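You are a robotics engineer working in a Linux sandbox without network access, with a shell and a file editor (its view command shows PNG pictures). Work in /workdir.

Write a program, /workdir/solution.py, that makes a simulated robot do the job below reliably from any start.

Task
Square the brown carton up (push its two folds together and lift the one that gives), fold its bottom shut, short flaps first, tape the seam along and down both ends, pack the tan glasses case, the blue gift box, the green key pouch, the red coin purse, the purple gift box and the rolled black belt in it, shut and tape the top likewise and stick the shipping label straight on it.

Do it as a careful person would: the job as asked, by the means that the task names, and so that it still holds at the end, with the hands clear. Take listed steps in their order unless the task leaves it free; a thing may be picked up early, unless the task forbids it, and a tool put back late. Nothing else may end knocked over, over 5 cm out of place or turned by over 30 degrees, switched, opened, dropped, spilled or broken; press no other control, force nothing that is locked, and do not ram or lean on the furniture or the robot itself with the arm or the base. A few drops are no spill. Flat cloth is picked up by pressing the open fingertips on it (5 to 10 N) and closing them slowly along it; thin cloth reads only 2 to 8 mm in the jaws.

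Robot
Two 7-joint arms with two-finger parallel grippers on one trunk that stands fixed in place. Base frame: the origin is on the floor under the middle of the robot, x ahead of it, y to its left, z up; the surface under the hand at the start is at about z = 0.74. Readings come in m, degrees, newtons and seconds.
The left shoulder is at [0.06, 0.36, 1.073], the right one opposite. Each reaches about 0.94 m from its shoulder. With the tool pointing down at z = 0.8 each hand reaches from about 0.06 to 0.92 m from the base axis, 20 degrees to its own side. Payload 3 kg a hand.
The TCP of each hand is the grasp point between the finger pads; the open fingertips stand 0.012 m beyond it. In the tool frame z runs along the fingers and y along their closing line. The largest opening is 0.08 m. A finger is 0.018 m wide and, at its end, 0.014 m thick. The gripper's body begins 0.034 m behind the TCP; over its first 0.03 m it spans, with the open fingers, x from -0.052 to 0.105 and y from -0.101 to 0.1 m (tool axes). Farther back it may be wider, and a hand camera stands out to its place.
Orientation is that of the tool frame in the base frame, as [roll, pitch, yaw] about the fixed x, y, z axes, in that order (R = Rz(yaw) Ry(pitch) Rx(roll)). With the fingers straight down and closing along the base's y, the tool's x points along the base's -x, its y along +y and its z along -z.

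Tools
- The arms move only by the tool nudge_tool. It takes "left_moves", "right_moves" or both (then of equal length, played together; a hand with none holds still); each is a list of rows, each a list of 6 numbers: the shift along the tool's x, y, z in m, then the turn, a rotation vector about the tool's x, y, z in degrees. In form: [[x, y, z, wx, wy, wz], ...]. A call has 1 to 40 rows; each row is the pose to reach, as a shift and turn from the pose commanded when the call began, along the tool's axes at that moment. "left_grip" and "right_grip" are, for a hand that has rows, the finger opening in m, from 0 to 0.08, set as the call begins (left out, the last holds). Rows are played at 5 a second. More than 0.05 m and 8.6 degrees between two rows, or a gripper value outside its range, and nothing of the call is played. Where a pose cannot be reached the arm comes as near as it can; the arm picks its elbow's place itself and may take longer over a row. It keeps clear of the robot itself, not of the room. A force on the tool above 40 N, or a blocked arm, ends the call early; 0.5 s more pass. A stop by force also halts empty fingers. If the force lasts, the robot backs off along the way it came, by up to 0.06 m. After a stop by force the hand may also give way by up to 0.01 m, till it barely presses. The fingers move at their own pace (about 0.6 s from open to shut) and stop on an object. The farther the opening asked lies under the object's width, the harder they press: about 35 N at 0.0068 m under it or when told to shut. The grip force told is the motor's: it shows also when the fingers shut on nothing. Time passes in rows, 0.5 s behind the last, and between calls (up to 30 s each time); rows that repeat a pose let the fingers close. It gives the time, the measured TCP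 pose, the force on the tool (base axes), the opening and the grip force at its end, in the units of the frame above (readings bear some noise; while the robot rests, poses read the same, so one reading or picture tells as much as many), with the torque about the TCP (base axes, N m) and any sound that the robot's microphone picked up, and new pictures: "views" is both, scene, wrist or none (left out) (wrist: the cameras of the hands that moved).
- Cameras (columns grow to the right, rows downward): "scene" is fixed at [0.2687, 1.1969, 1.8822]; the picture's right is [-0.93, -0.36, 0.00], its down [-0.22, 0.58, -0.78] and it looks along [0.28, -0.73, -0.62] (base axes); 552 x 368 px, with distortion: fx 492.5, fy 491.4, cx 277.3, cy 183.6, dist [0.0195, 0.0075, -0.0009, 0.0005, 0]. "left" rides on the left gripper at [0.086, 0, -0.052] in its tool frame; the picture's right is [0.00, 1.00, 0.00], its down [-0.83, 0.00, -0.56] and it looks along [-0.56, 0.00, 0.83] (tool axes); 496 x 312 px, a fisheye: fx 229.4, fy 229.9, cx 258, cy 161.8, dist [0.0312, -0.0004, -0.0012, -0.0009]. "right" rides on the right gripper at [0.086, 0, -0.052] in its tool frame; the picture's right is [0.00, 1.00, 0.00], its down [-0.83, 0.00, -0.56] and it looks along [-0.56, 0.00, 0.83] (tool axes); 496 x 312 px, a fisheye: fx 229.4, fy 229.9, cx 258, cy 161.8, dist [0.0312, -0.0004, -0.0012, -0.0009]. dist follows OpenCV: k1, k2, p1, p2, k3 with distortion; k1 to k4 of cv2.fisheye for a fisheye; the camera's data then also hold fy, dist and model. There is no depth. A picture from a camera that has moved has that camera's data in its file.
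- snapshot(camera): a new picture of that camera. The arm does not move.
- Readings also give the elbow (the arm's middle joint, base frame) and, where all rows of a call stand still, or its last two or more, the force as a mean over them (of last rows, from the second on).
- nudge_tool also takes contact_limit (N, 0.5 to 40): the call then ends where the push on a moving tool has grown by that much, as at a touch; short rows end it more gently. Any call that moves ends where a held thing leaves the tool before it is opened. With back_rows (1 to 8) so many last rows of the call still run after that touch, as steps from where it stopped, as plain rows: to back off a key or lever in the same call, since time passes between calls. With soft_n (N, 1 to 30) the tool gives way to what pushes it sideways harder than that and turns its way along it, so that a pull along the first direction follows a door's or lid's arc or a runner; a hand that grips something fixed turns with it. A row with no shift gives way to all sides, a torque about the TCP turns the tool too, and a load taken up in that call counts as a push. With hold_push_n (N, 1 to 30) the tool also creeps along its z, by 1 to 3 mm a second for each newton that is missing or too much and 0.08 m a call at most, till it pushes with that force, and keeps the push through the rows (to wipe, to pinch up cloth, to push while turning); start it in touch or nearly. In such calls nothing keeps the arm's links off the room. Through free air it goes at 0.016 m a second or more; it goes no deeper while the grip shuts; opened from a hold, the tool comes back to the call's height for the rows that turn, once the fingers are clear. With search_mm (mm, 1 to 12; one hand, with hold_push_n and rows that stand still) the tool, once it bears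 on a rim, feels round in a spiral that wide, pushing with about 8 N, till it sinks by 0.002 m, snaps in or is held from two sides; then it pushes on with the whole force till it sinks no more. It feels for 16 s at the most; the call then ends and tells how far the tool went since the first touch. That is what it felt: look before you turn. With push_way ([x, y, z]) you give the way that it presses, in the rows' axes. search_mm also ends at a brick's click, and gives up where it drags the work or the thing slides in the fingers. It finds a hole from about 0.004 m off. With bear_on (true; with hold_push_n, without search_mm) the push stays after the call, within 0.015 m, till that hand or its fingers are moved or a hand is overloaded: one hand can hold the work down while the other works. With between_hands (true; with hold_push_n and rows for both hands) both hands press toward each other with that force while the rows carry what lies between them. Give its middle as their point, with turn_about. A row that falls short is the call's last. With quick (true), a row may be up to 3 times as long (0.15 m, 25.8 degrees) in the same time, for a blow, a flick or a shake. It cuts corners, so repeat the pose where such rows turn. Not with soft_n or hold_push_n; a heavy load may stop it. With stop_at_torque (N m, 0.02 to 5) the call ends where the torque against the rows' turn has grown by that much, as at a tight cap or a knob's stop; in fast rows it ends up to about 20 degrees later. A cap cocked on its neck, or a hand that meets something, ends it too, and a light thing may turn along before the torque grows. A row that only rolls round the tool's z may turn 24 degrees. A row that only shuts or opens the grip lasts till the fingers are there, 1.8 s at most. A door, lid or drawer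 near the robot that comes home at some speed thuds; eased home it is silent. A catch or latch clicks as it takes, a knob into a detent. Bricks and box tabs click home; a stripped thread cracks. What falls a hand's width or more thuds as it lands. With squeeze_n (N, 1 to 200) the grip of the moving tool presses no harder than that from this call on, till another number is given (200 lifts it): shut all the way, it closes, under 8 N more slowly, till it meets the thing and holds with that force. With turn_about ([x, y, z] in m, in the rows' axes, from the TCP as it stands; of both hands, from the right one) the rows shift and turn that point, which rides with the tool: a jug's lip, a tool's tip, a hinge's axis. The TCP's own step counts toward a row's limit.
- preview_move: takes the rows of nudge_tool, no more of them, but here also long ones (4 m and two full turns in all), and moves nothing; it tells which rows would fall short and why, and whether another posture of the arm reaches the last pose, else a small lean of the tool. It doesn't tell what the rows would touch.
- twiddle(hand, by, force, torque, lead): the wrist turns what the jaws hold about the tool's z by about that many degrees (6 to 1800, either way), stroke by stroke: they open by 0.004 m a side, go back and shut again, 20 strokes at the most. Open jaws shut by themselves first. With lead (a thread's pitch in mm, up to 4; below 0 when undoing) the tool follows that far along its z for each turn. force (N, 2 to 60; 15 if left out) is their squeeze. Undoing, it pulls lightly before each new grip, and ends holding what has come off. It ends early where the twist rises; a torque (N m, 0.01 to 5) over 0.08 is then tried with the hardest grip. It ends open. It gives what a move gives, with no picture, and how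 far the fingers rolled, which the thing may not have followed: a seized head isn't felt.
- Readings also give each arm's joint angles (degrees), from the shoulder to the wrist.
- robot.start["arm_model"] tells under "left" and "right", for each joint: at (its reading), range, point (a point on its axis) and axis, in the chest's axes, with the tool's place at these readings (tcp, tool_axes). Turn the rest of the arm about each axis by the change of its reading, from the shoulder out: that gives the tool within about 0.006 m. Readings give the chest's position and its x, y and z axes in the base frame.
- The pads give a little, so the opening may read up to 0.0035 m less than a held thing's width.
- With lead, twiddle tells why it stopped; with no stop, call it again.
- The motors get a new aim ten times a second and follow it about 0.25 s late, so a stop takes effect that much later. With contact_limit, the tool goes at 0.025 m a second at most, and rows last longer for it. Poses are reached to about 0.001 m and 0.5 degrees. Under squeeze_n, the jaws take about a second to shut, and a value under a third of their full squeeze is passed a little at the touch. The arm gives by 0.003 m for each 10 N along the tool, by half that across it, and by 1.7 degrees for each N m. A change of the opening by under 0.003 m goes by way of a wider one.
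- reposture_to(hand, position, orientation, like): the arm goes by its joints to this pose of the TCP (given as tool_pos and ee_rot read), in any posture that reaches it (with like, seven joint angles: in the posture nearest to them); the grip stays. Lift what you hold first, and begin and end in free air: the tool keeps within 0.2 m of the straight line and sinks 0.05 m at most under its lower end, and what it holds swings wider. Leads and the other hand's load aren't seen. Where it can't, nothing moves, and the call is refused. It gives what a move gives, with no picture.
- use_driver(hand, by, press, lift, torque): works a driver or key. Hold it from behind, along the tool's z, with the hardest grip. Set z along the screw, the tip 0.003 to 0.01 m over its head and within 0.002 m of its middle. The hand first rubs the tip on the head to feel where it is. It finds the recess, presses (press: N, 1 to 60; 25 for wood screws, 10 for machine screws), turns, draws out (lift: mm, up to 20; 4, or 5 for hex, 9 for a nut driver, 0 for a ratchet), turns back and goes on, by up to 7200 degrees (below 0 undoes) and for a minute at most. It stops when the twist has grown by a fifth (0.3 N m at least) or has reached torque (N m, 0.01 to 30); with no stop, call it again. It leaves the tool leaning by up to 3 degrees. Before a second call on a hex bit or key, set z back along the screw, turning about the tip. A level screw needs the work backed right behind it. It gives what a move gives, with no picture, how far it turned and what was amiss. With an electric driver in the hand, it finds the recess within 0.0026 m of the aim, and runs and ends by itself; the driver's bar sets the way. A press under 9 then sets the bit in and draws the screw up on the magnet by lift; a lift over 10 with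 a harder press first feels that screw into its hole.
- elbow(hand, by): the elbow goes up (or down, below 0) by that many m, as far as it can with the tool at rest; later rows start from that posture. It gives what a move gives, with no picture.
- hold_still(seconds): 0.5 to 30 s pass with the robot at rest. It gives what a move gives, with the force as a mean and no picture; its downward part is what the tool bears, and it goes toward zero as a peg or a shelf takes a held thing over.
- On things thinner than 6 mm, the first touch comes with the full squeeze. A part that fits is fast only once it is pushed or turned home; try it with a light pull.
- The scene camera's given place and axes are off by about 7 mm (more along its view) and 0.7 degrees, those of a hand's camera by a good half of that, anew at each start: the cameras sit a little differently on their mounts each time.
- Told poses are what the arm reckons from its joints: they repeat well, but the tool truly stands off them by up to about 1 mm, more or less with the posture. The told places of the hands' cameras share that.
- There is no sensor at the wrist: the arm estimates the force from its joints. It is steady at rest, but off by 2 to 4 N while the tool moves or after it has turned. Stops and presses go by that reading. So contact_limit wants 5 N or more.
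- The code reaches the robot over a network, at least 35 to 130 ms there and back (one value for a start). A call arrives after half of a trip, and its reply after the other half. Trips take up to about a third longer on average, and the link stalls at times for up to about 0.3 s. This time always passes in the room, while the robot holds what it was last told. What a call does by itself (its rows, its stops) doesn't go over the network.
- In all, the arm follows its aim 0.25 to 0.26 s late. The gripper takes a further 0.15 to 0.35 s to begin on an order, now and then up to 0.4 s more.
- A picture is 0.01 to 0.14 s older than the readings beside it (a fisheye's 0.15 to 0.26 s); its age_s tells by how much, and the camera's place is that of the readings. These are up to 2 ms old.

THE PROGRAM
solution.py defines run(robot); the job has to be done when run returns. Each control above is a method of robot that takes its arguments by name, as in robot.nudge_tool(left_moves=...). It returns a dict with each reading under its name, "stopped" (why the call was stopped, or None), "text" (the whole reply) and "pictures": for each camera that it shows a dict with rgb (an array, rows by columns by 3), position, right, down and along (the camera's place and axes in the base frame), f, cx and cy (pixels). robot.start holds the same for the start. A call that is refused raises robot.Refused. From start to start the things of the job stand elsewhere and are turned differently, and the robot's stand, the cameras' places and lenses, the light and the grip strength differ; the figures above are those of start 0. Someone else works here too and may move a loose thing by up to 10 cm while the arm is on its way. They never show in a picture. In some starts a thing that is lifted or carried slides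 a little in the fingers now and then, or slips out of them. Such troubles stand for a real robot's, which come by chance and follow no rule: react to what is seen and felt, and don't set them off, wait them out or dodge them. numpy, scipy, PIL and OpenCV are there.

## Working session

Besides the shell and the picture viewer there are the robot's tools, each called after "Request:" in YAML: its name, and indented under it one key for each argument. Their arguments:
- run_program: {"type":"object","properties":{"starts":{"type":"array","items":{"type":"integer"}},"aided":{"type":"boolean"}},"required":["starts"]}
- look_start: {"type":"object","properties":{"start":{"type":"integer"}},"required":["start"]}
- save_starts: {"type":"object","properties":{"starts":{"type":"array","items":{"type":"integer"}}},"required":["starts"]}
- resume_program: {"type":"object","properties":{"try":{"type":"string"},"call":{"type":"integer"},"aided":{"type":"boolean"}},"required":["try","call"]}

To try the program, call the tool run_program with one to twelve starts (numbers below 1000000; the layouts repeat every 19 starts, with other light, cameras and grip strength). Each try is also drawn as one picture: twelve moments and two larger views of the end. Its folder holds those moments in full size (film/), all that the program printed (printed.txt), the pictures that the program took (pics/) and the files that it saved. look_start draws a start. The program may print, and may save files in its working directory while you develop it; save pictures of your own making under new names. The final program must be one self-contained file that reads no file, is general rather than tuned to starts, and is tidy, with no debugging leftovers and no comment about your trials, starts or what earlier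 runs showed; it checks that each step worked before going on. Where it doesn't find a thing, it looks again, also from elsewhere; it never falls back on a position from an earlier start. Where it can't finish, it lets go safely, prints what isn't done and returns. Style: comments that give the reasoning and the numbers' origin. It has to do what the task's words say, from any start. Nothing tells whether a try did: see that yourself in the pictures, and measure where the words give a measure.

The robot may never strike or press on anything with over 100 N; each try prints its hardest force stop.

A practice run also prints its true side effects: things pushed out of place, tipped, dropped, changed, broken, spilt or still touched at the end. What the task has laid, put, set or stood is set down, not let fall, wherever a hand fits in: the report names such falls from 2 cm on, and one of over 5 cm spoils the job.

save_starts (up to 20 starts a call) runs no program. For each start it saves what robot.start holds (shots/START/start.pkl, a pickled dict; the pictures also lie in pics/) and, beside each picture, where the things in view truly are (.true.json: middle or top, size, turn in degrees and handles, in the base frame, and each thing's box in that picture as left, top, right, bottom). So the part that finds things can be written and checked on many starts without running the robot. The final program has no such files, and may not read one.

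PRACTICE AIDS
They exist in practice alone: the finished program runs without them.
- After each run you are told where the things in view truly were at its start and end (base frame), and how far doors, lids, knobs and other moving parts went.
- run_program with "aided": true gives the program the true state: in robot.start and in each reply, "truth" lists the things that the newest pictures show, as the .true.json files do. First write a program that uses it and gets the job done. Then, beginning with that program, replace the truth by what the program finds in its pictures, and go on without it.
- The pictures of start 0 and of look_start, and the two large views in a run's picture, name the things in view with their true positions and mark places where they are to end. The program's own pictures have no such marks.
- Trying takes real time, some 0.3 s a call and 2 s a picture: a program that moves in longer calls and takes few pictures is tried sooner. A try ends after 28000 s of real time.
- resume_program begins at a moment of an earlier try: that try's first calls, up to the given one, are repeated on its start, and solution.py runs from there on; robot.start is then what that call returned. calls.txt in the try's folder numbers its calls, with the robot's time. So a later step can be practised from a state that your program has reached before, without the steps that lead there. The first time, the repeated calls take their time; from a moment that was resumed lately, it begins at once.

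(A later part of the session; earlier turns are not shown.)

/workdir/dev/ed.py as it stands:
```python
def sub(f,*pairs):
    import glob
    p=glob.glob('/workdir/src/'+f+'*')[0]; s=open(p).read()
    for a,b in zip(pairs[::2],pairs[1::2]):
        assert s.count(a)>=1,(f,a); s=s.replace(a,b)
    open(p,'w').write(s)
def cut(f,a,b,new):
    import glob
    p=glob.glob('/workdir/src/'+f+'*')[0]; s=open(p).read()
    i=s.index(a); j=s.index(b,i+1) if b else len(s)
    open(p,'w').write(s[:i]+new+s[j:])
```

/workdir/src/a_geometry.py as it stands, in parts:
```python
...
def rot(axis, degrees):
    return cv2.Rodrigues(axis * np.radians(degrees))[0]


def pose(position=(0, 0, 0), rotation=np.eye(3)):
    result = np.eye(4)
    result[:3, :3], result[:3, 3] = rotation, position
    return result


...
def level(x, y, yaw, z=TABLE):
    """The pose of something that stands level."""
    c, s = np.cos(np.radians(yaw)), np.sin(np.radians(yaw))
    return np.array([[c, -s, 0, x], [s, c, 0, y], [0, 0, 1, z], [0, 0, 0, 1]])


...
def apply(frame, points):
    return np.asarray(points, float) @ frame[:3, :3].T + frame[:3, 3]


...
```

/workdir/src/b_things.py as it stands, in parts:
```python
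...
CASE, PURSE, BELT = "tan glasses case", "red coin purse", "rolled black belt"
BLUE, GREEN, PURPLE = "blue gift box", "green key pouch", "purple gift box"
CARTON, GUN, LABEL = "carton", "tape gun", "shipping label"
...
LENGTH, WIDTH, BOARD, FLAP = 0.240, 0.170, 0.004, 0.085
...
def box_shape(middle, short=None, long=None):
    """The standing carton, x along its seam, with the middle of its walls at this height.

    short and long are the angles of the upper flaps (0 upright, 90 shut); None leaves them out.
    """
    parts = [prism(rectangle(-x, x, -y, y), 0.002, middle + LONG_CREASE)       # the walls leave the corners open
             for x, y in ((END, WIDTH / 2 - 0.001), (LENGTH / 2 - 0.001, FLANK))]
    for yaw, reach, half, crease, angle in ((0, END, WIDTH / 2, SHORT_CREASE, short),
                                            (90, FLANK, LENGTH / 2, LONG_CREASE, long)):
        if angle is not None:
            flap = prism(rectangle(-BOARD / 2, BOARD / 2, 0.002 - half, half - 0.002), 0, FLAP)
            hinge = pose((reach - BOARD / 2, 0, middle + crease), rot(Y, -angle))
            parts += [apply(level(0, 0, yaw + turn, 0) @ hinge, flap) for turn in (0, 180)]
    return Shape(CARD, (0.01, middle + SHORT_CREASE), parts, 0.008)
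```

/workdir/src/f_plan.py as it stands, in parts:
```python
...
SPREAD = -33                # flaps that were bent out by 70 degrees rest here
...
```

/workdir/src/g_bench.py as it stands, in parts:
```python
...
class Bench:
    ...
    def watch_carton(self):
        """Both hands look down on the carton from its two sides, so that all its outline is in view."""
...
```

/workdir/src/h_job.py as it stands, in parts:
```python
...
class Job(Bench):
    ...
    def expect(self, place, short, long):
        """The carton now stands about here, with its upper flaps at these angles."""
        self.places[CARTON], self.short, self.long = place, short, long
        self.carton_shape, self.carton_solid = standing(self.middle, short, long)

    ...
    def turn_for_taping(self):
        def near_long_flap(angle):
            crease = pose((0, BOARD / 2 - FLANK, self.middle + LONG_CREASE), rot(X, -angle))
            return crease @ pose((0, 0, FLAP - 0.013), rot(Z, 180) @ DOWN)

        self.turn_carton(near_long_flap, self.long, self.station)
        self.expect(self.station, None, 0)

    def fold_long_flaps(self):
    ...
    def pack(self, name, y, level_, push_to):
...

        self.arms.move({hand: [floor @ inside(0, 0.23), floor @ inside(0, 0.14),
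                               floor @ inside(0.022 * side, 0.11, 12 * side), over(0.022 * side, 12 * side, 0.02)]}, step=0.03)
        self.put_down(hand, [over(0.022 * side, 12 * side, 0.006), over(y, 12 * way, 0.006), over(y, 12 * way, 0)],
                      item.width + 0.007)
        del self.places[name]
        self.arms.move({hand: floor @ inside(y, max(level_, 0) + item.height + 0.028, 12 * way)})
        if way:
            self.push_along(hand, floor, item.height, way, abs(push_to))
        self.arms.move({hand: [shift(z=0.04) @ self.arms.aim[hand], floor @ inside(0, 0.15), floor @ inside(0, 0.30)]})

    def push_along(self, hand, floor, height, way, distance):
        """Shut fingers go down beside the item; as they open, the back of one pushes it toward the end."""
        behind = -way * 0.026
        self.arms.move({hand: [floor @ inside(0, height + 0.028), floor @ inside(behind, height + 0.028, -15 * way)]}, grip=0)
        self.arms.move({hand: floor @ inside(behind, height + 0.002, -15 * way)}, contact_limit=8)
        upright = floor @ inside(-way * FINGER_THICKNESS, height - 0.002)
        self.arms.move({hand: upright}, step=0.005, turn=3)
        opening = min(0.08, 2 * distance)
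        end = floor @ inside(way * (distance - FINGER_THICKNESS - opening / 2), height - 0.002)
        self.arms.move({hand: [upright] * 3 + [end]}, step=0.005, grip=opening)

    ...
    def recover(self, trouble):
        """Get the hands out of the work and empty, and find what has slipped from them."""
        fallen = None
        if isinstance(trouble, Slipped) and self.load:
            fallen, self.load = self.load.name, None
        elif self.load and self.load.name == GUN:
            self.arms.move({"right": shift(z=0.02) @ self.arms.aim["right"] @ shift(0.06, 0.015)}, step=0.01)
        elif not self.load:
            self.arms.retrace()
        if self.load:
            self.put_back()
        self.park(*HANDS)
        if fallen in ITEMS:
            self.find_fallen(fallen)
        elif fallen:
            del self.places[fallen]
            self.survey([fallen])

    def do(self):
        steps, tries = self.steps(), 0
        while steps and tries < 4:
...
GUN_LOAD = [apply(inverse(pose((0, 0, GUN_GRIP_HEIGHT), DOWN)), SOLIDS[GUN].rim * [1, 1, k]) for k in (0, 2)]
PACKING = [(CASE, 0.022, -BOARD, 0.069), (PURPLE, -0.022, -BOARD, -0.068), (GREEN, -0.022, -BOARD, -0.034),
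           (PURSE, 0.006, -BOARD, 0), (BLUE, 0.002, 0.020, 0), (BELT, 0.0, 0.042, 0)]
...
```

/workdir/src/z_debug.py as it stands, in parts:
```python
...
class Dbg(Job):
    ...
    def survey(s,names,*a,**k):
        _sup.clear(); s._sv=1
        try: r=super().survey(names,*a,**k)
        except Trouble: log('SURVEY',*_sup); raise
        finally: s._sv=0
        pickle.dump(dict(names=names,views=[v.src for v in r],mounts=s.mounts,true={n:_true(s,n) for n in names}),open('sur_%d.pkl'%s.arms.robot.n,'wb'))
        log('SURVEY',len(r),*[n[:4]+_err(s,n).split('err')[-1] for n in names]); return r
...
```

```bash
cd /workdir && cat src/f_plan.py src/g_bench.py
```

```text
# ---------------------------------------------------------------------------- planning

class Solid:
    """The room that a thing takes, as blocks (x0, x1, y0, y1, z0, z1, radius of the upright edges)."""

    def __init__(self, *blocks):
        blocks = np.array(blocks, float)
        self.centres = (blocks[:, 0:6:2] + blocks[:, 1:6:2]) / 2
        self.halves = (blocks[:, 1:6:2] - blocks[:, 0:6:2]) / 2
        self.radii = blocks[:, 6]
        rims = []
        for centre, half, radius in zip(self.centres, self.halves, self.radii):
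            ring = rounded(*2 * half[:2], radius + 1e-6)
            for a, b in zip(ring, np.roll(ring, 1, 0)):
                count = int(np.linalg.norm(b - a) / 0.012 + 0.9)
                rims += [centre + np.r_[a + (b - a) * i / count, 0] for i in range(count)]
        self.rim = np.array(rims)

    def distance(self, place, points):
        beyond = abs(apply(inverse(place), points)[:, None] - self.centres) - self.halves
        flat = beyond[..., :2] + self.radii[:, None]
        flat = np.linalg.norm(np.maximum(flat, 0), axis=2) + np.minimum(flat.max(2), 0) - self.radii
        both = np.stack([flat, beyond[..., 2]], 2)
        return (np.linalg.norm(np.maximum(both, 0), axis=2) + np.minimum(both.max(2), 0)).min()


def centred(half_x, half_y, z0, z1, radius=0.0):
    return -half_x, half_x, -half_y, half_y, z0, z1, radius


SOLIDS = {
    GUN: Solid((-0.122, 0.008, -0.011, 0.011, 0, 0.045, 0), (0.016, 0.126, -0.029, 0.081, 0, 0.058, 0.055),
               (0.098, 0.188, -0.047, 0.01, 0, 0.056, 0.012), (-0.022, 0.038, 0.03, 0.047, 0, 0.008, 0)),
    LABEL: Solid((-0.034, 0.086, -0.06, 0.06, 0, FEEDER_HEIGHT, 0), (-0.06, 0, -0.04, 0.04, 0.04, 0.078, 0)),
    **{name: Solid(centred(item.length / 2, item.width / 2, 0, item.height, item.width / 2 * item.round))
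       for name, item in ITEMS.items()}}
FLAT_SOLID = Solid(centred(FLAP_END, FOLD, 0, 0.014))
SQUARING_ROOM = Solid(centred(FLAP_END, FOLD, 0, 0.05), centred(0.04, FOLD + 0.03, 0, 0.05))
ELBOW_ROOM = Solid(centred(0.07, 0.07, 0, 0.05, 0.07))      # round an item that a hand is to get at
TURNING_RADIUS = np.hypot(END, FLANK)
TURNING_ROOM = Solid(centred(TURNING_RADIUS, TURNING_RADIUS, 0, 0.05, TURNING_RADIUS))

# The height of the walls' middle: on the open top flaps, and on the shut bottom.
ON_FLAPS, ON_BOTTOM = FLAP_END, LONG_CREASE + 0.001
FLOOR = 2 * BOARD
SPREAD = -33                # flaps that were bent out by 70 degrees rest here


def standing(middle, short=None, long=None):
    """The shape and the solid of the standing carton, for these angles of its upper flaps."""
    top = middle + LONG_CREASE
    blocks = [centred(END, FLANK, 0, top + (BOARD if long is None else FLAP))]
    if long == SPREAD:
        blocks.append(centred(LENGTH / 2, FLANK + 0.05, top + 0.03, top + 0.075))
    if short == SPREAD:
        blocks.append(centred(END + 0.05, WIDTH / 2, top + 0.03, top + 0.075))
    return box_shape(middle, short, long), Solid(*blocks)


def lying(angle):
    return tube_shape(angle), Solid(centred(FLAP_END, END + 0.02, 0, 2 * FLANK))


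def clearance(points, obstacles):
    """The least distance of the points from the (solid, pose) pairs."""
    return min([solid.distance(place, points) for solid, place in obstacles], default=1.0)


def gap(solid, place, obstacles):
    """The least distance of a solid from the obstacles; below 0 where one is in the other."""
    return min([min(other.distance(there, apply(place, solid.rim)), solid.distance(place, apply(there, other.rim)))
                for other, there in obstacles], default=1.0)


def swept(poses, points):
    return np.vstack([apply(tool, points) for tool in poses])


def things(places, names):
    return [(SOLIDS[name], places[name]) for name in names if name in places]


def station_at(y):
    """Where the carton is taped. Only near this line can the right arm both reach the far wall with
    the gun upright and fold up enough for the near one; it follows from the arm's joint ranges."""
    left = max(y, 0)
    return level(0.645 - 0.15 * left, y, -12 + 35 * left)


def across(station):
    """The carton at the station with its seam along y, for the short flaps and for packing."""
    return level(*station[:2, 3], -90)


def plan_station(places):
    """The station nearest the middle with room to turn the carton over and to reach gun and label."""
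    fixed, options = things(places, (GUN, LABEL)), []
    fetching = swept([places[GUN] @ pose((0, 0, GUN_GRIP_HEIGHT), DOWN),
                      places[LABEL] @ pinching_tab(30, z=FEEDER_HEIGHT),
                      places[LABEL] @ pinching_tab(30, -0.12, FEEDER_HEIGHT)], hand_points(0.05))
    for y in np.arange(-0.08, 0.165, 0.01):
        station = station_at(y)
        clamps = [station @ shift(z=ON_BOTTOM) @ clamping(hand, FLANK + room, 0.01, 0, 30)
                  for hand in HANDS for room in (0, 0.02)]
        room = min(gap(TURNING_ROOM, station, fixed), clearance(swept(clamps, hand_points(0.07)), fixed),
                   standing(ON_FLAPS)[1].distance(station, fetching))
        crowd = sum(gap(TURNING_ROOM, station, [item]) < 0.015 for item in things(places, ITEMS))
        options.append((abs(y) + 0.05 * crowd + 20 * max(0, 0.02 - room), y))
    return station_at(min(options)[1])


def plan_drag(places):
    """A way for the flat carton to a place near the table's edge with room for the fingers at both folds.

    The gun and the feeder must not be touched; items cost extra, as they have to be moved first.
    """
    start, fixed, loose = places[CARTON], things(places, (GUN, LABEL)), things(places, ITEMS)
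    hands = np.vstack([swept([pushing_left_fold(2, -0.01)], hand_points(0.04)),
                       swept([lifting_right_fold(2, -0.01)], hand_points(0.08)),
                       swept([shift(z=FLANK) @ clamping(hand, END + 0.025, 0.05, -55) for hand in HANDS],
                             hand_points(0.035))])
    goals = []
    for y, yaw in product(start[1, 3] + np.arange(-0.08, 0.085, 0.01), range(-15, 16, 5)):
        goal = level(0.615, y, yaw)
        room = min(gap(SQUARING_ROOM, goal, fixed), clearance(apply(goal, hands), fixed))
        crowd = sum(gap(SQUARING_ROOM, goal, [item]) < 0.01 for item in loose)
        goals.append((0.3 * abs(y - start[1, 3]) + 0.002 * abs(yaw) + 0.05 * crowd + 20 * max(0, 0.015 - room), goal))
    goal = min(goals, key=lambda option: option[0])[1]
    ways = []
    for dx, dy, share in product((0, 0.03), np.arange(-0.03, 0.035, 0.01), (0, 0.5, 1)):
        via = pose(between(start, goal, 0.5)[:3, 3] + [dx, dy, 0], between(start, goal, share)[:3, :3])
        way = subdivide([start, via, goal], 0.015, 4)
        squeeze = max(0.006 - gap(FLAT_SOLID, place, fixed) for place in way)
        crowd = sum(gap(*item, [(FLAT_SOLID, place) for place in way]) < 0.003 for item in loose)
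        ways.append((dx + abs(dy) + 0.02 * abs(share - 0.5) + 0.05 * crowd + 30 * max(0, squeeze), way))
    return min(ways, key=lambda option: option[0])[1]


APPROACH = shift(z=-0.07)       # from here the hand camera looks straight at what is to be gripped
JAW_ROOM = 0.018                # the fingers open this much wider than the thing


def can_work(hand, tool, opening, obstacles):
    """Whether the hand can come to this pose, with 6 mm to spare all round."""
    flange = tool[:3, 3] - WRIST_TO_TCP * tool[:3, 2] - SHOULDER[hand]
    along = flange @ tool[:3, 2]
    if np.hypot(along, np.sqrt(flange @ flange - along ** 2) - 0.088) > 0.713:     # upper arm and forearm
        return False
    points = swept([tool, tool @ shift(z=-0.03), tool @ APPROACH], hand_points(opening))
    if points[:, 2].min() < TABLE + 0.002 or clearance(points, obstacles) < 0.006:
        return False
    postures = from_park(hand, [tool @ APPROACH, tool])
    return bool(postures) and clearance(arm_points(hand, postures[-1]), obstacles) > ARM_RADIUS


def hands_for(place):
    """The hands that may reach a place, the nearer first."""
    return sorted((hand for hand in HANDS if SIDE[hand] * place[1, 3] > -0.2),
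                  key=lambda hand: -SIDE[hand] * place[1, 3])


def turns_for(place, spacing):
    """The ways the hand can be turned on a thing, those with the camera toward the robot first."""
    return sorted(range(0, 360, spacing), key=lambda turn: -(place @ level(0, 0, turn, 0))[0, 0])


class Hold(NamedTuple):
    """A hand on an item: the tool in the item's frame, the fingers' opening before they take hold,
    and the width that they then shut on (0 where they only press on its top)."""
    hand: str
    tool: np.ndarray
    opening: float
    width: float = 0.0

    def works(self, place, obstacles):
        return can_work(self.hand, place @ self.tool, self.opening, obstacles)


def packing_hold(name, place, obstacles):
    """A grasp with which the item can go straight into the carton, or None."""
    item = ITEMS[name]
    holds = (Hold(hand, grasping(item, turn), item.width + JAW_ROOM, item.width)
             for hand, turn in product(hands_for(place), turns_for(place, 15 if item.round else 180)))
    return next((hold for hold in holds if hold.works(place, obstacles)), None)


def carrying_holds(name, place):
    """Grasps that only have to move the item, the most upright first."""
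    item = ITEMS[name]
    spacing = 30 if item.round else 90 if item.length < 0.072 else 180
    for lean, hand, turn in product((0, 10, -10, 20, -20, 30, 38), hands_for(place), turns_for(place, spacing)):
        width = item.length if turn % 180 else item.width
        yield Hold(hand, grasping(item, turn, lean, 0), min(0.08, width + JAW_ROOM), width)


def sliding_holds(name, place):
    """Fingertips on the middle of the item's top. A leaning hand reaches up to 0.1 m farther."""
    tips = prism(rectangle(-FINGER_HALF_WIDTH, FINGER_HALF_WIDTH, -0.016, 0.016), TIP, TIP)[0]
    leans = [(0, 0), *product((15, 25, 33, 40, 46), range(0, 360, 20))]
    for (lean, toward), hand, turn in product(leans, hands_for(place), turns_for(np.eye(4), 15)):
        rotation = rot(Z, toward) @ rot(Y, lean) @ rot(Z, turn) @ DOWN
        heights = tips @ rotation[2]
        lowest = tips[heights < heights.min() + 0.001].mean(0)
        yield Hold(hand, inverse(place) @ at(place[:3, 3] + ITEMS[name].height * Z, rotation, lowest), 0.004)


def plan_shift(name, place, obstacles, reserved, bare):
    """(hold, goal) that brings an item to where it can be packed from, or at least picked up; or None.

    The first of the reserved rooms is that of the open carton. Sliding is tried before carrying,
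    as the fingers then need no room beside the item.
    """
    solid = SOLIDS[name]

    def on_table(spot):
        cells = np.int32((apply(spot, solid.rim)[:, :2] - [MAP_X[0], MAP_Y[0]]) / MAP_STEP)
        return bare[tuple(np.clip(cells, 0, np.array(bare.shape) - 1).T)].all()

    def ready(spot, margin):
        rim = apply(spot, solid.rim)
        return (on_table(spot) and clearance(rim, obstacles) > margin and clearance(rim, reserved) > 0.02
                and all(packing_hold(name, shift(*error) @ spot, obstacles + reserved[:1])
                        for error in ((0.008, 0.006), (0.008, -0.006))))

    least = min(gap(solid, place, obstacles) - 0.001, 0.008)
    slides = []
    for heading in range(0, 360, 15):
        for distance in np.arange(0.01, 0.2, 0.01):
            spot = shift(distance * cos(heading), distance * sin(heading)) @ place
            if not on_table(spot) or gap(solid, spot, obstacles) < least:
                break
            slides.append(spot)
    spots = [level(x, y, yaw) for x, y, yaw in
             product(np.arange(0.58, 0.85, 0.02), place[1, 3] + np.arange(-0.4, 0.41, 0.02), range(0, 360, 30))]
    for options in (slides, spots):
        options.sort(key=lambda spot: np.dot(apart(spot, place), (1, 0.0005)))
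    presses, grasps = (list(islice((hold for hold in holds(name, place) if hold.works(place, obstacles)), 4))
                       for holds in (sliding_holds, carrying_holds))

    def graspable(spot):
        return any(hold.works(spot, obstacles) and hold.works(shift(0.01) @ spot, obstacles)
                   for hold in carrying_holds(name, spot))

    for holds, goals, good in ((presses, slides, lambda spot: ready(spot, 0.03)),
                               (grasps, spots, lambda spot: ready(spot, 0.035)),
                               (presses, slides, lambda spot: ready(spot, 0.008)),
                               ([] if grasps else presses, slides, graspable)):
        for goal in filter(good, goals if holds else []):
            for hold in holds:
                if hold.works(goal, obstacles) and (hold.width or hold.works(between(place, goal, 0.5), obstacles)):
                    return hold, goal
    return None


def plan_toppling(name, place, obstacles):
    """(hold, goal) that draws the top of an upright item sideways, toward more room, until it tips over."""
    def room(way):
        landing = apply(place, [(0, way * ITEMS[name].height, 0.01)])
        return min(clearance(landing, obstacles), landing[0, 0] - 0.55, 0.04) - 0.01 * landing[0, 0]

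    goal = place @ shift(y=max((1, -1), key=room) * (ITEMS[name].width + 0.01))
    for hold in sliding_holds(name, place):
        if hold.works(place, obstacles) and hold.works(goal, obstacles):
            return hold, goal
    raise Trouble(f"the fingers cannot get at the {name}")


def plan_next_shift(name, places, carton, reserved, bare):
    """(item, hold, goal) of the next move toward freeing this item: its own, or else a neighbour's."""
    def around(*absent):
        return things(places, [other for other in SOLIDS if other not in absent]) + [carton]

    plan = plan_shift(name, places[name], around(name), reserved, bare)
    if plan:
        return name, *plan
    neighbours = [other for other in ITEMS if other in places and other != name]
    for other in sorted(neighbours, key=lambda other: apart(places[other], places[name])[0])[:2]:
        wish = plan_shift(name, places[name], around(name, other), reserved, bare)
        if wish:
            lane = [(ELBOW_ROOM, between(places[name], wish[1], share)) for share in (0, 0.5, 1)]
            plan = plan_shift(other, places[other], around(other), reserved + lane, bare)
            if plan:
                return other, *plan
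    return None


# ---------------------------------------------------------------------------- looking and travelling

def viewpoint(x, y, yaw, z=1.08):
    return pose((x, y, z), rot(Z, yaw) @ rot(Y, -8) @ DOWN)


# Pairs of poses for the left and the right hand. The first three cover the table, and with their
# different turns they calibrate the cameras; the others serve if something is not found.
SURVEY = [(viewpoint(0.55, 0.50, 0), viewpoint(0.55, -0.06, 0)),
          (viewpoint(0.55, 0.14, 0), viewpoint(0.55, -0.42, 0)),
          (viewpoint(0.72, 0.33, -100), viewpoint(0.72, -0.24, 100)),
          (viewpoint(0.68, 0.30, 60, 1.12), viewpoint(0.68, -0.20, -60, 1.12)),
          (viewpoint(0.72, 0.58, -45, 1.12), viewpoint(0.72, -0.48, 45, 1.12))]
SHAPES = {GUN: GUN_SHAPE, LABEL: LABEL_SHAPE, **{name: item.shape for name, item in ITEMS.items()}}
# The share of its outline that must meet an edge: a thing in plain view has 0.8 to 1, a wrong match about 0.4.
FOUND, CLEAR = 0.55, 0.75
MOVED_AT_MOST = 0.13        # someone else may move a thing by 0.1 m


def yaw_of(place):
    return np.degrees(np.arctan2(place[1, 0], place[0, 0]))


class Bench:
    """Knows where the things on the table are, and takes the hands past them."""

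    def __init__(self, robot):
        self.arms = Arms(robot)
        self.mounts = {hand: np.zeros(6) for hand in HANDS}
        self.places = {}
        self.carton_shape, self.carton_solid = FLAT_SHAPE, FLAT_SOLID
        self.bare = None

    def shape(self, name):
        return self.carton_shape if name == CARTON else SHAPES[name]

    def obstacles(self, *absent):
        carton = [(self.carton_solid, self.places[CARTON])] if CARTON in self.places else []
        return things(self.places, [name for name in SOLIDS if name not in absent]) + carton

    def route(self, hand, goal, load):
        """Up, across and down, as low as the things allow, so that a load has not far to fall."""
        start, points = self.arms.aim[hand], np.vstack([hand_points(0.08), *load])
        for height in np.arange(0.82, 1.3, 0.03):
            ends = [shift(z=max(0, height - tool[2, 3])) @ tool for tool in (start, goal)]
            way = [ends[0]] + swing(hand, self.arms.joints(hand), *ends)
            passed = swept(subdivide(way, 0.02, 10), points)
            if passed[:, 2].min() > TABLE + 0.015 and clearance(passed, self.obstacles()) > 0.018:
                break
        return way + [goal]

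    def travel(self, goals, load=(), step=0.048, turn=8.4, **options):
        """Through free air to these poses; load holds points of what is carried, in the tool frame."""
        routes = {hand: self.route(hand, goal, load) for hand, goal in goals.items()}
        self.arms.move(routes, step, turn, rest=2, **options)       # pictures are 0.26 s old
        for hand in goals:
            self.arms.settle(hand)

    def park(self, *hands):
        away = {hand: PARK[hand] for hand in hands if np.dot(apart(self.arms.aim[hand], PARK[hand]), (100, 1)) > 3}
        if away:
            self.travel(away, grip=0.08)
        for hand in hands:
            self.arms.straighten(hand)

    def look(self, *hands):
        return [View(self.arms.robot.snapshot(camera=hand)["pictures"][hand], hand,
                     self.arms.tool(hand), self.arms.opening(hand), self.mounts) for hand in hands]

    def find(self, name, views, near=None):
        """(support, pose) of the best match for a thing, anywhere or near a pose; support 0 if there is none."""
        if name in ITEMS:
            yaws = [0] if ITEMS[name].round else np.arange(-90, 90, 15)
        elif near is not None:
            yaws = yaw_of(near) + np.arange(-36, 37, 6)
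        else:
            yaws = np.arange(-180, 180, 8) if name == GUN else np.arange(-90, 90, 5)
        allowed = near is None or np.hypot(MAP_X[:, None] - near[0, 3], MAP_Y - near[1, 3]) < MOVED_AT_MOST
        best, tried = (0, None), []
        for score, coarse in search(views, self.shape(name), yaws, allowed, name in ITEMS):
            if score > 0.25 and best[0] < CLEAR and all(np.dot(apart(coarse, other), (1, 0.001)) > 0.025 for other in tried):
                tried.append(coarse)
                (place,), (support,) = fit(views, [(self.shape(name), coarse)], (16, 8, 4, 2) if name == CARTON else (8, 4, 2))
                best = max(best, (support, place), key=lambda option: option[0])
        return best

    def overview(self):
        """Ever more views of the whole table."""
        views = []
        for count, poses in enumerate(SURVEY, 1):
            self.travel(dict(zip(HANDS, poses)), grip=0.08)
            views += self.look(*HANDS)
            if count >= 3:
                yield views

    def survey(self, names):
        """Look over the whole table for these things, from more places until all are seen clearly."""
        for views in self.overview():
            found = {name: self.find(name, views, None if name in ITEMS else self.places.get(name)) for name in names}
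            if not self.places:     # the first look, before which the cameras' mounts are not known
                seen = {name: (self.shape(name), place) for name, (support, place) in found.items() if support}
                if seen:
                    fit(views, seen.values(), (12, 5, 2), calibrate=True)
                found = {name: self.find(name, views) for name in names}
            if all(support > CLEAR for support, _ in found.values()):
                break
        missing = [name for name in names if found[name][0] < FOUND]
        if missing:
            raise Trouble("not seen on the table: " + ", ".join(missing))
        self.places.update({name: place for name, (_, place) in found.items()})
        return views

    def map_table(self, views):
        """Where an item may be put: seen as table, or only hidden by one of the known things."""
        table = colour_map(views, ["table"])[0] > 0.5
        table = cv2.morphologyEx(np.uint8(table), cv2.MORPH_OPEN, np.ones((7, 7))) > 0
        rows, columns = np.flatnonzero(table.sum(1) > 60), np.flatnonzero(table.sum(0) > 40)
        top = np.zeros_like(table)
        top[rows[0] + 3:rows[-1], columns[0] + 5:columns[-1] - 5] = True       # 12 to 20 mm off the edges
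        hidden = np.zeros(table.shape, np.uint8)
        for solid, place in self.obstacles():
            cells = (apply(place, solid.rim)[:, :2] - [MAP_X[0], MAP_Y[0]]) / MAP_STEP
            cv2.fillConvexPoly(hidden, cv2.convexHull(np.int32(cells[:, ::-1])), 1)
        self.bare = top & (table | (cv2.dilate(hidden, np.ones((21, 21))) > 0))
        self.bare |= cv2.dilate(hidden, np.ones((5, 5))).astype(bool) & (MAP_X >= MAP_X[rows[0]])[:, None]

    def locate(self, name, views):
        """Update a thing's place from close views. Gives how far it was off, or None if it is not seen."""
        known, shape = self.places[name], self.shape(name)
        (place,), (support,) = fit(views, [(shape, known)], (12, 5, 2))
        if support < CLEAR:
            support, place = max((support, place), self.find(name, views, known), key=lambda option: option[0])
        if support < FOUND:
            return None
        if name in ITEMS and ITEMS[name].round:
            place[:3, :3] = known[:3, :3]
        self.places[name] = place
        return np.dot(apart(place, known), (1, 0.001))

    def visit(self, name, viewpoints, **options):
        """Look at a thing from poses that are given in its frame, until they see it where it is thought to be."""
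        for _ in range(4):
            self.travel({hand: self.places[name] @ tool for hand, tool in viewpoints.items()}, **options)
            off = self.locate(name, self.look(*viewpoints))
            if off is None:
                self.survey([name])
            elif off < 0.04:
                return
        raise Trouble(f"the {name} is not seen clearly")

    def watch_carton(self):
        """Both hands look down on the carton from its two sides, so that all its outline is in view."""
        height = max(0.30, (self.carton_solid.centres + self.carton_solid.halves)[:, 2].max() + 0.14)
        square = inverse(self.places[CARTON]) @ level(*self.places[CARTON][:2, 3], 0)
        self.visit(CARTON, {hand: square @ pose((-0.03, 0.19 * SIDE[hand], height), rot(Z, -80 * SIDE[hand]) @ DOWN)
                            for hand in HANDS}, grip=0.08)
```

```bash
cd /workdir && cat src/z_debug.py src/mk.py dev/ed.py dev/sum.sh dev/step.sh dev/off.py
```

```text
# ======== debug harness
import pickle, base64, traceback, time as _time
def log(*a):
    with open('log.txt','a') as f: f.write(' '.join(map(str,a))+'\n')
print=log
def _p(T): return '%.0f %.0f %.0f'%tuple(T[:3,3]*1000)
class Spy:
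    def __init__(s,r): s.r=r; s.start=r.start; s.Refused=r.Refused; s.n=N0; s.truth={}; s.fresh={}; s.ang={}
    def __getattr__(s,name):
        def call(**k):
            s.n+=1
            try: r=getattr(s.r,name)(**k)
            except Exception as e: log(' c%d'%s.n,name,'REFUSED',e); raise
            if name=='snapshot':
                s.fresh={t['name']:t for t in r.get('truth') or []}; s.truth.update(s.fresh); o=['%s=%.0f'%(''.join(w[0] for w in n.split()[2:]),t['now']) for n,t in s.fresh.items() if 'now' in t and abs(t['now']-s.ang.get(n,0))>.7]
                s.ang.update({n:t['now'] for n,t in s.fresh.items() if 'now' in t and abs(t['now']-s.ang.get(n,0))>.7})
                if o: log(' c%d snap'%s.n,*o)
                return r
            if name=='preview_move': return r
            o=' c%d t%.0f'%(s.n,r['clock'])
            if name!='nudge_tool': o+=' '+name
            for h in HANDS:
                if h+'_moves' in k or name=='hold_still' or k.get('hand')==h: o+=' |%s %s F%s w%.0f'%(h[0].upper(),' '.join('%.0f'%(x*1000) for x in r[h+'_tool_pos']),','.join('%d'%round(x) for x in r[h+'_wrist_force']),r[h+'_grip_width']*1000)
            if 'right_moves' in k and abs(r['right_grip_width']-.023)<.002 and r['right_grasp_force']>10: o+=' T%s'%','.join('%.1f'%x for x in r['right_torque'])+' w%.1f'%(r['right_grip_width']*1000)
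            log(o,r.get('heard') or '',*(['STOP',r['stopped'][:260]] if r['stopped'] else []),*['SHORT '+l[:220] for l in r['text'].split('\n') if 'out of reach' in l])
            return r
        return call
def _true(job,name):
    d=job.arms.robot.truth; n={GUN:'red tape gun',CARTON:'brown carton'}.get(name,name)
    if name==CARTON and job.carton_solid.halves[0,0]<0.13:
        t=d.get('brown carton inside'); return t and level(*t['top'][:2],t['yaw'])
    n=n.split(' on ')[0]
    if n not in d: return None
    L=level(*d[n]['centre'][:2],d[n]['yaw'])
    if name==GUN: return L@shift(-.034,-.017)
    if name==LABEL: return L@level(0,0,90,0)
    if name==CARTON: return L@level(0,0,90,0)@shift(0,-.085 if job.carton_solid.halves[0,2]<.01 else 0)
    return L
def _err(job,name):
    T=_true(job,name); P=job.places[name]
    return '%s (%.0f %.0f %.1f)'%(name.split()[0],*P[:2,3]*1000,yaw_of(P))+('' if T is None else ' err(%.0f %.0f %.0f)'%(*(P-T)[:2,3]*1000,wrap(yaw_of(P)-yaw_of(T),180)*(name!=BELT)))
_fit,_search,_sup=fit,search,[]
def fit(*a,**k):
    r=_fit(*a,**k); _sup.append('f'+','.join('%.2f'%x for x in r[1])); return r
def search(*a,**k):
    r=_search(*a,**k); _sup.append('s%.2f'%r[0][0]); return r
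class Dbg(Job):
    def look(s,*h):
        s.arms.robot.truth={} if not getattr(s,'_sv',0) else s.arms.robot.truth
        V=super().look(*h)
        for v in V: v.src=(dict(v.picture,rgb=cv2.imencode('.png',np.uint8(v.picture['rgb']))[1]),v.hand,s.arms.tool(v.hand),s.arms.opening(v.hand))
        return V
    def locate(s,name,views,*a,**k):
        pickle.dump(dict(name=name,views=[v.src for v in views],mounts=s.mounts,prior=s.places[name],true=_true(s,name),carton=(s.carton_solid.halves[0],s.middle,s.short,s.long),places=s.places,truth=s.arms.robot.truth),open('loc_%d.pkl'%s.arms.robot.n,'wb'))
        _sup.clear(); r=super().locate(name,views,*a,**k); log('LOC',_err(s,name),'off',r and round(r*1000),*_sup); return r
    def survey(s,names,*a,**k):
        _sup.clear(); s._sv=1
        try: r=super().survey(names,*a,**k)
        except Trouble: log('SURVEY',*_sup); raise
        finally: s._sv=0
        pickle.dump(dict(names=names,views=[v.src for v in r],mounts=s.mounts,true={n:_true(s,n) for n in names}),open('sur_%d.pkl'%s.arms.robot.n,'wb'))
        log('SURVEY',len(r),*[n[:4]+_err(s,n).split('err')[-1] for n in names]); return r
    def shift_item(s,name,hold,goal):
        log('SHIFT',name,hold.hand,'carry' if hold.width else 'slide',_p(goal)); return super().shift_item(name,hold,goal)
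    def steps(s):
        def wrapped(i,text,f):
            def g():
                st={k:v for k,v in s.__dict__.items() if k not in('arms','carton_shape','carton_solid')}; st['aim']=s.arms.aim
                st['cs']=s.carton_shape.__dict__; st['cl']=s.carton_solid.__dict__
                pickle.dump((i,s.arms.robot.n,st),open('state_%d.pkl'%s.arms.robot.n,'wb')); log('STEP',i,text,'@%d'%s.arms.robot.n)
                try: f()
                except Trouble as e:
                    log('TROUBLE',e)
                    if HALT and not isinstance(e,Slipped): raise KeyError('halt')
                    raise
                if i==LAST<22:
                    st={k:v for k,v in s.__dict__.items() if k not in('arms','carton_shape','carton_solid')}; st['aim']=s.arms.aim
                    st['cs']=s.carton_shape.__dict__; st['cl']=s.carton_solid.__dict__
                    pickle.dump((i+1,s.arms.robot.n,st),open('state_%d.pkl'%s.arms.robot.n,'wb')); raise KeyError('halt')
            return g
        return [(t,wrapped(i,t,f)) for i,(t,f) in enumerate(super().steps())][FIRST:LAST+1]
def peek(job,cam='scene'): job.arms.robot.snapshot(camera=cam)
def run(robot):
    job=Dbg(Spy(robot))
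    if STATE:
        import zlib
        st=pickle.loads(zlib.decompress(base64.b64decode(STATE)))[2]; job.arms.aim=st.pop('aim')
        job.carton_shape=Shape.__new__(Shape); job.carton_shape.__dict__=st.pop('cs'); job.carton_solid=Solid.__new__(Solid); job.carton_solid.__dict__=st.pop('cl')
        job.__dict__.update(st); h=job.carton_solid.halves[0]
        job.carton_shape,job.carton_solid=standing(job.middle,job.short,job.long) if h[0]<.13 else (FLAT_SHAPE,FLAT_SOLID) if h[2]<.01 else lying(88)
    try:
        if 'experiment' in globals(): experiment(job)
        elif hasattr(job,'do'): job.do()
        else:
            for t,f in job.steps(): f()
    except Trouble: pass
    except KeyError as e:
        if 'halt' not in str(e): log('EXC',traceback.format_exc()[-700:])
    except Exception: log('EXC',traceback.format_exc()[-700:])
    log('END @%d'%job.arms.robot.n)
#!/usr/bin/env python3
# mk.py final | mk.py LAST [state.pkl] [experiment.py]
import sys,glob,base64,pickle,zlib
src=''.join(open(f).read() for f in sorted(glob.glob('/workdir/src/[a-y]_*.py')))
if sys.argv[1]!='final':
    st=[a for a in sys.argv if a.endswith('.pkl')]; first=n0=0; S=''
    if st: b=open(st[0],'rb').read(); first,n0,_=pickle.loads(b); S=base64.b64encode(zlib.compress(b)).decode()
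    src+='\nHALT=%d'%('halt' in sys.argv)+'\nFIRST,LAST,N0,STATE=%d,%s,%d,%r\n'%(first,sys.argv[1],n0,S)+open('/workdir/src/z_debug.py').read()
    for a in sys.argv[2:]:
        if a.endswith('.py'): src+=open(a).read()
compile(src,'s','exec'); open('/workdir/solution.py','w').write(src); G={'__name__':'x'}; exec(src,G)
import dis,builtins
def lint(c):
    for i in dis.get_instructions(c):
        if i.opname=='LOAD_GLOBAL' and i.argval not in G and not hasattr(builtins,i.argval) and i.argval!='experiment': print('UNDEFINED',i.argval,c.co_name)
    for k in c.co_consts:
        if hasattr(k,'co_code'): lint(k)
lint(compile(src,'s','exec'))

def sub(f,*pairs):
    import glob
    p=glob.glob('/workdir/src/'+f+'*')[0]; s=open(p).read()
    for a,b in zip(pairs[::2],pairs[1::2]):
        assert s.count(a)>=1,(f,a); s=s.replace(a,b)
    open(p,'w').write(s)
def cut(f,a,b,new):
    import glob
    p=glob.glob('/workdir/src/'+f+'*')[0]; s=open(p).read()
    i=s.index(a); j=s.index(b,i+1) if b else len(s)
    open(p,'w').write(s[:i]+new+s[j:])
#!/bin/bash
# sum.sh [run prefix]: log lines other than plain calls
cd /workdir; P=${1:-$(ls runs | tail -1 | cut -c1-3)}
for R in runs/$P*; do echo "## $R"; grep -E -v '^ c[0-9]' $R/log.txt | cut -c1-${W:-420}; grep -E 'STOP|SHORT|REFUSED' $R/log.txt | sed "s,the force on the tool changed.*,touch," | cut -c1-250; done; date
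#!/bin/bash
# step.sh run from [to]: all log lines of these steps
cd /workdir; sed -n "/^STEP $2 /,/^STEP $((${3:-$2}+1)) /p" $(ls -d runs/$1* | tail -1)/log.txt | cut -c1-${W:-230}
# offline helpers: loads src modules
import sys,glob,re,json,time; sys.path.insert(0,'/workdir/dev')
for f in sorted(glob.glob('/workdir/src/[a-y]_*.py')): exec(compile(open(f).read(),f,'exec'))
from lay import things as things_
def loadpic(f):
    p=json.load(open(f[:-4]+'.json')); p={k:(np.array(v) if isinstance(v,list) else v) for k,v in p.items()}
    p['rgb']=cv2.imread(f)[...,::-1].copy(); return p
_C=pose([0.086,0,-0.052],np.array([[0,1,0],[-.8268,0,-.5625],[-.5625,0,.8268]]).T)
def loadview(f,mounts,opening=0.08):
    p=loadpic(f); told=pose(p['position'],np.column_stack([p[a] for a in('right','down','along')]))
    return View(p,'left' if 'left' in f else 'right',told@inverse(_C),opening,mounts)
def truth(s):
    d=things_(s%19); o={}
    extra={8:([0.798,-0.173],5),16:([0.777,-0.269],7)}
    if s%19 in extra: d['red tape gun']=dict(centre=extra[s%19][0],yaw=extra[s%19][1])
    L=lambda n,a=0: level(*d[n]['centre'][:2],d[n]['yaw']+a)
    for n in ATTITUDES: o[n]=L(n)
    o[GUN]=L('red tape gun')@shift(-.034,-.017); o[LABEL]=L('shipping label',90); o[CARTON]=L('brown carton',90)@shift(0,-.085)
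    return o
def yaw_(T): return np.degrees(np.arctan2(T[1,0],T[0,0]))
def draw(view,items,sc=2):
    im=cv2.resize(np.uint8(view.picture['rgb'][...,::-1]*(0.5+0.5*view.open[...,None])),None,fx=sc,fy=sc,interpolation=cv2.INTER_CUBIC)
    for sh,pl in items:
        for q in view.outline(sh,pl)[1]: cv2.circle(im,tuple(np.int32((q+.5)*sc)),1,(0,0,255),-1)
        for q in view.edges(sh,pl,2)[1]: cv2.circle(im,tuple(np.int32((q+.5)*sc)),1,(0,255,255),-1)
    return im[::-1,::-1]
def tile(ims,cols):
    ims=list(ims)
    while len(ims)%cols: ims.append(ims[0]*0)
    return np.vstack([np.hstack(ims[i:i+cols]) for i in range(0,len(ims),cols)])
_COL=dict(table=(140,140,60),wall=(60,160,60),card=(90,140,190),beige=(170,200,220),tan=(30,110,220),tape=(0,200,255),red=(0,0,255),blue=(255,80,0),green=(0,255,0),purple=(200,0,160),dark=(30,30,30),grey=(150,150,150),white=(255,255,255))
def classes(view,sc=1):
    return cv2.resize(np.uint8([_COL[n] for n in COLOUR_NAMES])[view.colour],None,fx=sc,fy=sc,interpolation=cv2.INTER_NEAREST)[::-1,::-1]
def state(f):
    import pickle; return pickle.load(open(f,'rb'))[2]
def loadloc(f):
    import pickle; d=pickle.load(open(f,'rb'))
    d['views']=[View(dict(p,rgb=cv2.imdecode(p['rgb'],1)),h,t,o,d['mounts']) for p,h,t,o in d['views']]; return d
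def rect_(view,frame,us,vs,f):
    U,V=np.meshgrid(us,vs); P=np.stack(np.broadcast_arrays(*f(U,V)),-1); return sample(np.uint8(view.picture['rgb'][...,::-1]),view.project(apply(frame,P)))
```

```bash
cd /workdir && cat > /tmp/e.py <<'EOF'
exec(open('/workdir/dev/ed.py').read())
sub('b_','''    short and long are the angles of the upper flaps (0 upright, 90 shut); None leaves them out.
''','''    short and long are the angles of the upper flaps (0 upright, 90 shut), one for both or one for each,
    the one toward +x or +y first; None leaves them out.
''','''            hinge = pose((reach - BOARD / 2, 0, middle + crease), rot(Y, -angle))
            parts += [apply(level(0, 0, yaw + turn, 0) @ hinge, flap) for turn in (0, 180)]
''','''            parts += [apply(level(0, 0, yaw + turn, middle + crease) @ pose((reach - BOARD / 2, 0, 0), rot(Y, -bend)), flap)
                      for turn, bend in zip((0, 180), np.broadcast_to(angle, 2))]
''')
sub('f_','if long == SPREAD:','if SPREAD in np.ravel(long):')
sub('h_','''        self.expect(self.station, None, 0)
''','''        self.expect(self.station, None, (self.long, 0.4 * self.long))       # the held flap springs partly back
''','behind = -way * 0.026','behind = -way * max(0.026, item.width / 2)',
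'self.push_along(hand, floor, item.height, way, abs(push_to))','self.push_along(hand, floor, item, way, abs(push_to))',
'''    def push_along(self, hand, floor, height, way, distance):
        """Shut fingers go down beside the item; as they open, the back of one pushes it toward the end."""
        behind =''','''    def push_along(self, hand, floor, item, way, distance):
        """Shut fingers go down beside the item; as they open, the back of one pushes it toward the end."""
        height, behind = item.height,''',
'137, 90','149, 120',
'''        elif fallen:
            del self.places[fallen]
            self.survey([fallen])
''','''        elif fallen:
            del self.places[fallen]
            self.survey([fallen])
        if CARTON in self.places:
            self.watch_carton()
''')
cut('h_','PACKING = [','\n\ndef run','''PACKING = [(BLUE, 0.022, -BOARD, 0.060), (PURSE, -0.022, -BOARD, -0.066), (GREEN, -0.022, -BOARD, -0.029),
           (CASE, 0.009, -BOARD, 0), (PURPLE, 0.004, 0.028, 0), (BELT, 0.0, 0.056, 0)]
''')
EOF
python3 /tmp/e.py && src/mk.py 21 runs/050_start129/state_151.pkl halt
```

```text
(no output)
```

Request:
resume_program:
  try: "050_start129"
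  call: 151
  aided: true

```text
start 129: the program ran to its end; ended at 1030 s after 245 calls; force stops 0; side effects: none; picture: runs/056_start129/film.png
truly, at the start (base frame, m): tan glasses case middle [0.608, 0.483, 0.756], turned -77.0 degrees; brown carton inside top [0.693, 0.085, 0.828], turned -90.0 degrees; blue gift box middle [0.819, -0.485, 0.751], turned 177.0 degrees; green key pouch middle [0.603, -0.438, 0.751], turned 75.0 degrees; red coin purse middle [0.736, 0.469, 0.752], turned 40.0 degrees; purple gift box middle [0.919, -0.475, 0.754], turned -99.0 degrees; rolled black belt middle [0.61, 0.356, 0.755], turned -43.0 degrees; shipping label middle [0.848, 0.35, 0.815], turned -90.0 degrees; brown carton back bottom flap middle [0.644, -0.085, 0.752], turned to 0.0 degrees (shut 90.0, open 0.0); brown carton right bottom flap middle [0.648, -0.12, 0.745], turned to -0.0 degrees (shut 90.0, open 0.0); brown carton back wall middle [0.738, -0.085, 0.752], turned to 178.0 degrees (shut 90.0, open 0.0); brown carton right wall middle [0.738, -0.12, 0.745], turned to 2.0 degrees (shut 90.0, open 0.0); red tape gun middle [0.752, -0.3, 0.769], turned 0.0 degrees; brown carton right top flap middle [0.828, -0.12, 0.745], turned to -0.0 degrees (shut 90.0, open 0.0); brown carton back top flap middle [0.832, -0.085, 0.752], turned to 0.0 degrees (shut 90.0, open 0.0); brown carton front bottom flap middle [0.644, 0.085, 0.742], turned to 0.0 degrees (shut 90.0, open 0.0)
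truly, at the end (base frame, m): brown carton middle [0.634, -0.089, 0.792], turned 168.0 degrees; shipping label middle [0.848, 0.35, 0.815], turned -90.0 degrees; brown carton back top flap middle [0.655, 0.04, 0.843], turned to 90.0 degrees (shut 90.0, open 0.0); red tape gun middle [0.765, -0.297, 0.769], turned 1.0 degrees; brown carton left top flap middle [0.726, -0.021, 0.839], turned to 89.9 degrees (shut 90.0, open 0.0); brown carton front top flap middle [0.643, -0.047, 0.843], turned to 90.2 degrees (shut 90.0, open 0.0); brown carton back wall middle [0.664, 0.082, 0.792], turned to 91.8 degrees (shut 90.0, open 0.0); brown carton right top flap middle [0.572, 0.013, 0.839], turned to 89.9 degrees (shut 90.0, open 0.0); brown carton left wall middle [0.768, -0.028, 0.792], turned to 88.2 degrees (shut 90.0, open 0.0); brown carton right wall middle [0.53, 0.021, 0.792], turned to 88.2 degrees (shut 90.0, open 0.0); brown carton front bottom flap middle [0.643, -0.047, 0.742], turned to 90.0 degrees (shut 90.0, open 0.0); ream of tissue paper middle [1.078, -0.4, 0.751], turned -86.0 degrees; label feeder middle [0.874, 0.35, 0.777], turned -90.0 degrees; leaflet middle [1.117, 0.0, 0.873], turned -90.0 degrees
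truly, parts that move: brown carton back bottom flap turns from 90 (shut) to 0 (open) degrees: 0 at the start, 0 to 90 on the way, 90 at the end; brown carton right bottom flap turns from 90 (shut) to 0 (open) degrees: -0 at the start, -0 to 89.9 on the way, 89.7 at the end; brown carton back wall turns from 90 (shut) to 0 (open) degrees: 178 at the start, 91.8 to 178 on the way, 91.8 at the end; brown carton right wall turns from 90 (shut) to 0 (open) degrees: 2 at the start, 2 to 88.2 on the way, 88.2 at the end; brown carton right top flap turns from 90 (shut) to 0 (open) degrees: -0 at the start, -68.7 to 143.5 on the way, 89.9 at the end; brown carton back top flap turns from 90 (shut) to 0 (open) degrees: 0 at the start, -32.5 to 90.1 on the way, 90 at the end; brown carton front bottom flap turns from 90 (shut) to 0 (open) degrees: 0 at the start, 0 to 90.1 on the way, 90 at the end; brown carton front top flap turns from 90 (shut) to 0 (open) degrees: -32.5 at the start, -33 to 90.3 on the way, 90.2 at the end
```

```bash
cd /workdir && W=200 dev/sum.sh
```

```text
## runs/056_start129
STEP 11 spread the short top flaps @151
LOC carton (641 1 -91.7) err(-1 3 0) off 5 f0.84
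STEP 12 pack the blue gift box @158
LOC blue (833 -404 -2.8) err(-0 -1 0) off 83 f0.00 s0.95 f0.81
SHIFT blue gift box right slide 776 -460 740
LOC blue (833 -403 -2.6) err(-0 -0 0) off 1 f0.99
LOC blue (778 -459 -2.8) err(-0 -0 0) off 2 f0.98
LOC blue (778 -460 -2.6) err(-0 -1 0) off 1 f0.93
LOC carton (642 1 -91.5) off 1 f0.74 s0.53 f0.07 f0.08 f0.13 f0.07 f0.08 f0.19
STEP 13 pack the red coin purse @190
SHIFT red coin purse left slide 721 481 740
LOC red (737 470 40.7) err(1 1 1) off 7 f1.00
LOC red (721 481 37.0) err(1 2 -0) off 1 f1.00
LOC red (720 480 36.6) err(-0 1 -0) off 2 f1.00
LOC carton (641 -0 -91.6) err(-1 3 0) off 1 f0.77
STEP 14 pack the green key pouch @219
LOC green (601 -441 75.1) err(-2 -3 0) off 7 f0.80
TROUBLE the load slipped out of the fingers
Trying to pack the green key pouch: the load slipped out of the fingers.
LOC carton (642 4 -91.7) err(-1 3 0) off 5 f0.83
STEP 14 pack the green key pouch @240
LOC green (602 -414 70.7) err(-1 -3 1) off 1 f0.85
LOC carton (642 4 -91.2) err(-1 3 1) off 1 f0.78
STEP 15 pack the tan glasses case @258
LOC tan (608 484 -76.9) err(0 1 0) off 3 f1.00
LOC carton (642 3 -91.3) err(-1 2 1) off 1 f0.80
STEP 16 pack the purple gift box @273
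SHIFT purple gift box right slide 883 -457 740
LOC purple (919 -476 80.5) err(-0 -1 -0) off 124 f0.20 s0.88 f0.95
SHIFT purple gift box right slide 829 -476 740
LOC purple (918 -476 80.5) err(-1 -1 -0) off 0 f0.95
LOC purple (826 -475 80.1) err(-1 -1 0) off 3 f0.97
LOC purple (826 -473 80.0) err(-1 1 0) off 2 f0.96
LOC carton (642 -3 -91.7) err(-1 3 1) off 7 f0.81
STEP 17 pack the rolled black belt @302
LOC rolled (610 357 -3.5) err(-0 1 0) off 3 f0.99
LOC carton (642 -4 -91.9) err(-1 2 1) off 1 f0.75 s0.51 f0.02 f0.06 f0.03 f0.04 f0.06 f0.05
STEP 18 fold the short top flaps @316
LOC carton (642 -3 -92.2) err(-1 3 1) off 1 f0.85
STEP 19 turn the top's seam to the robot @327
LOC carton (642 -3 -92.9) err(-1 4 0) off 1 f0.83
STEP 20 fold the long top flaps @337
LOC carton (649 -1 -11.8) off 4 f0.86
STEP 21 tape the top @345
LOC carton (648 -4 -11.8) off 4 f0.84
LOC tape (723 -316 0.9) off 8 f0.96
droop -0.5568719968643397
END @396
 c227 t557 |R 608 -415 869 F0,0,1 w0  STOP stopped in row 3 (right hand): the held thing left the tool; the commanded pose is now the measured one
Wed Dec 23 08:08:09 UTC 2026
```

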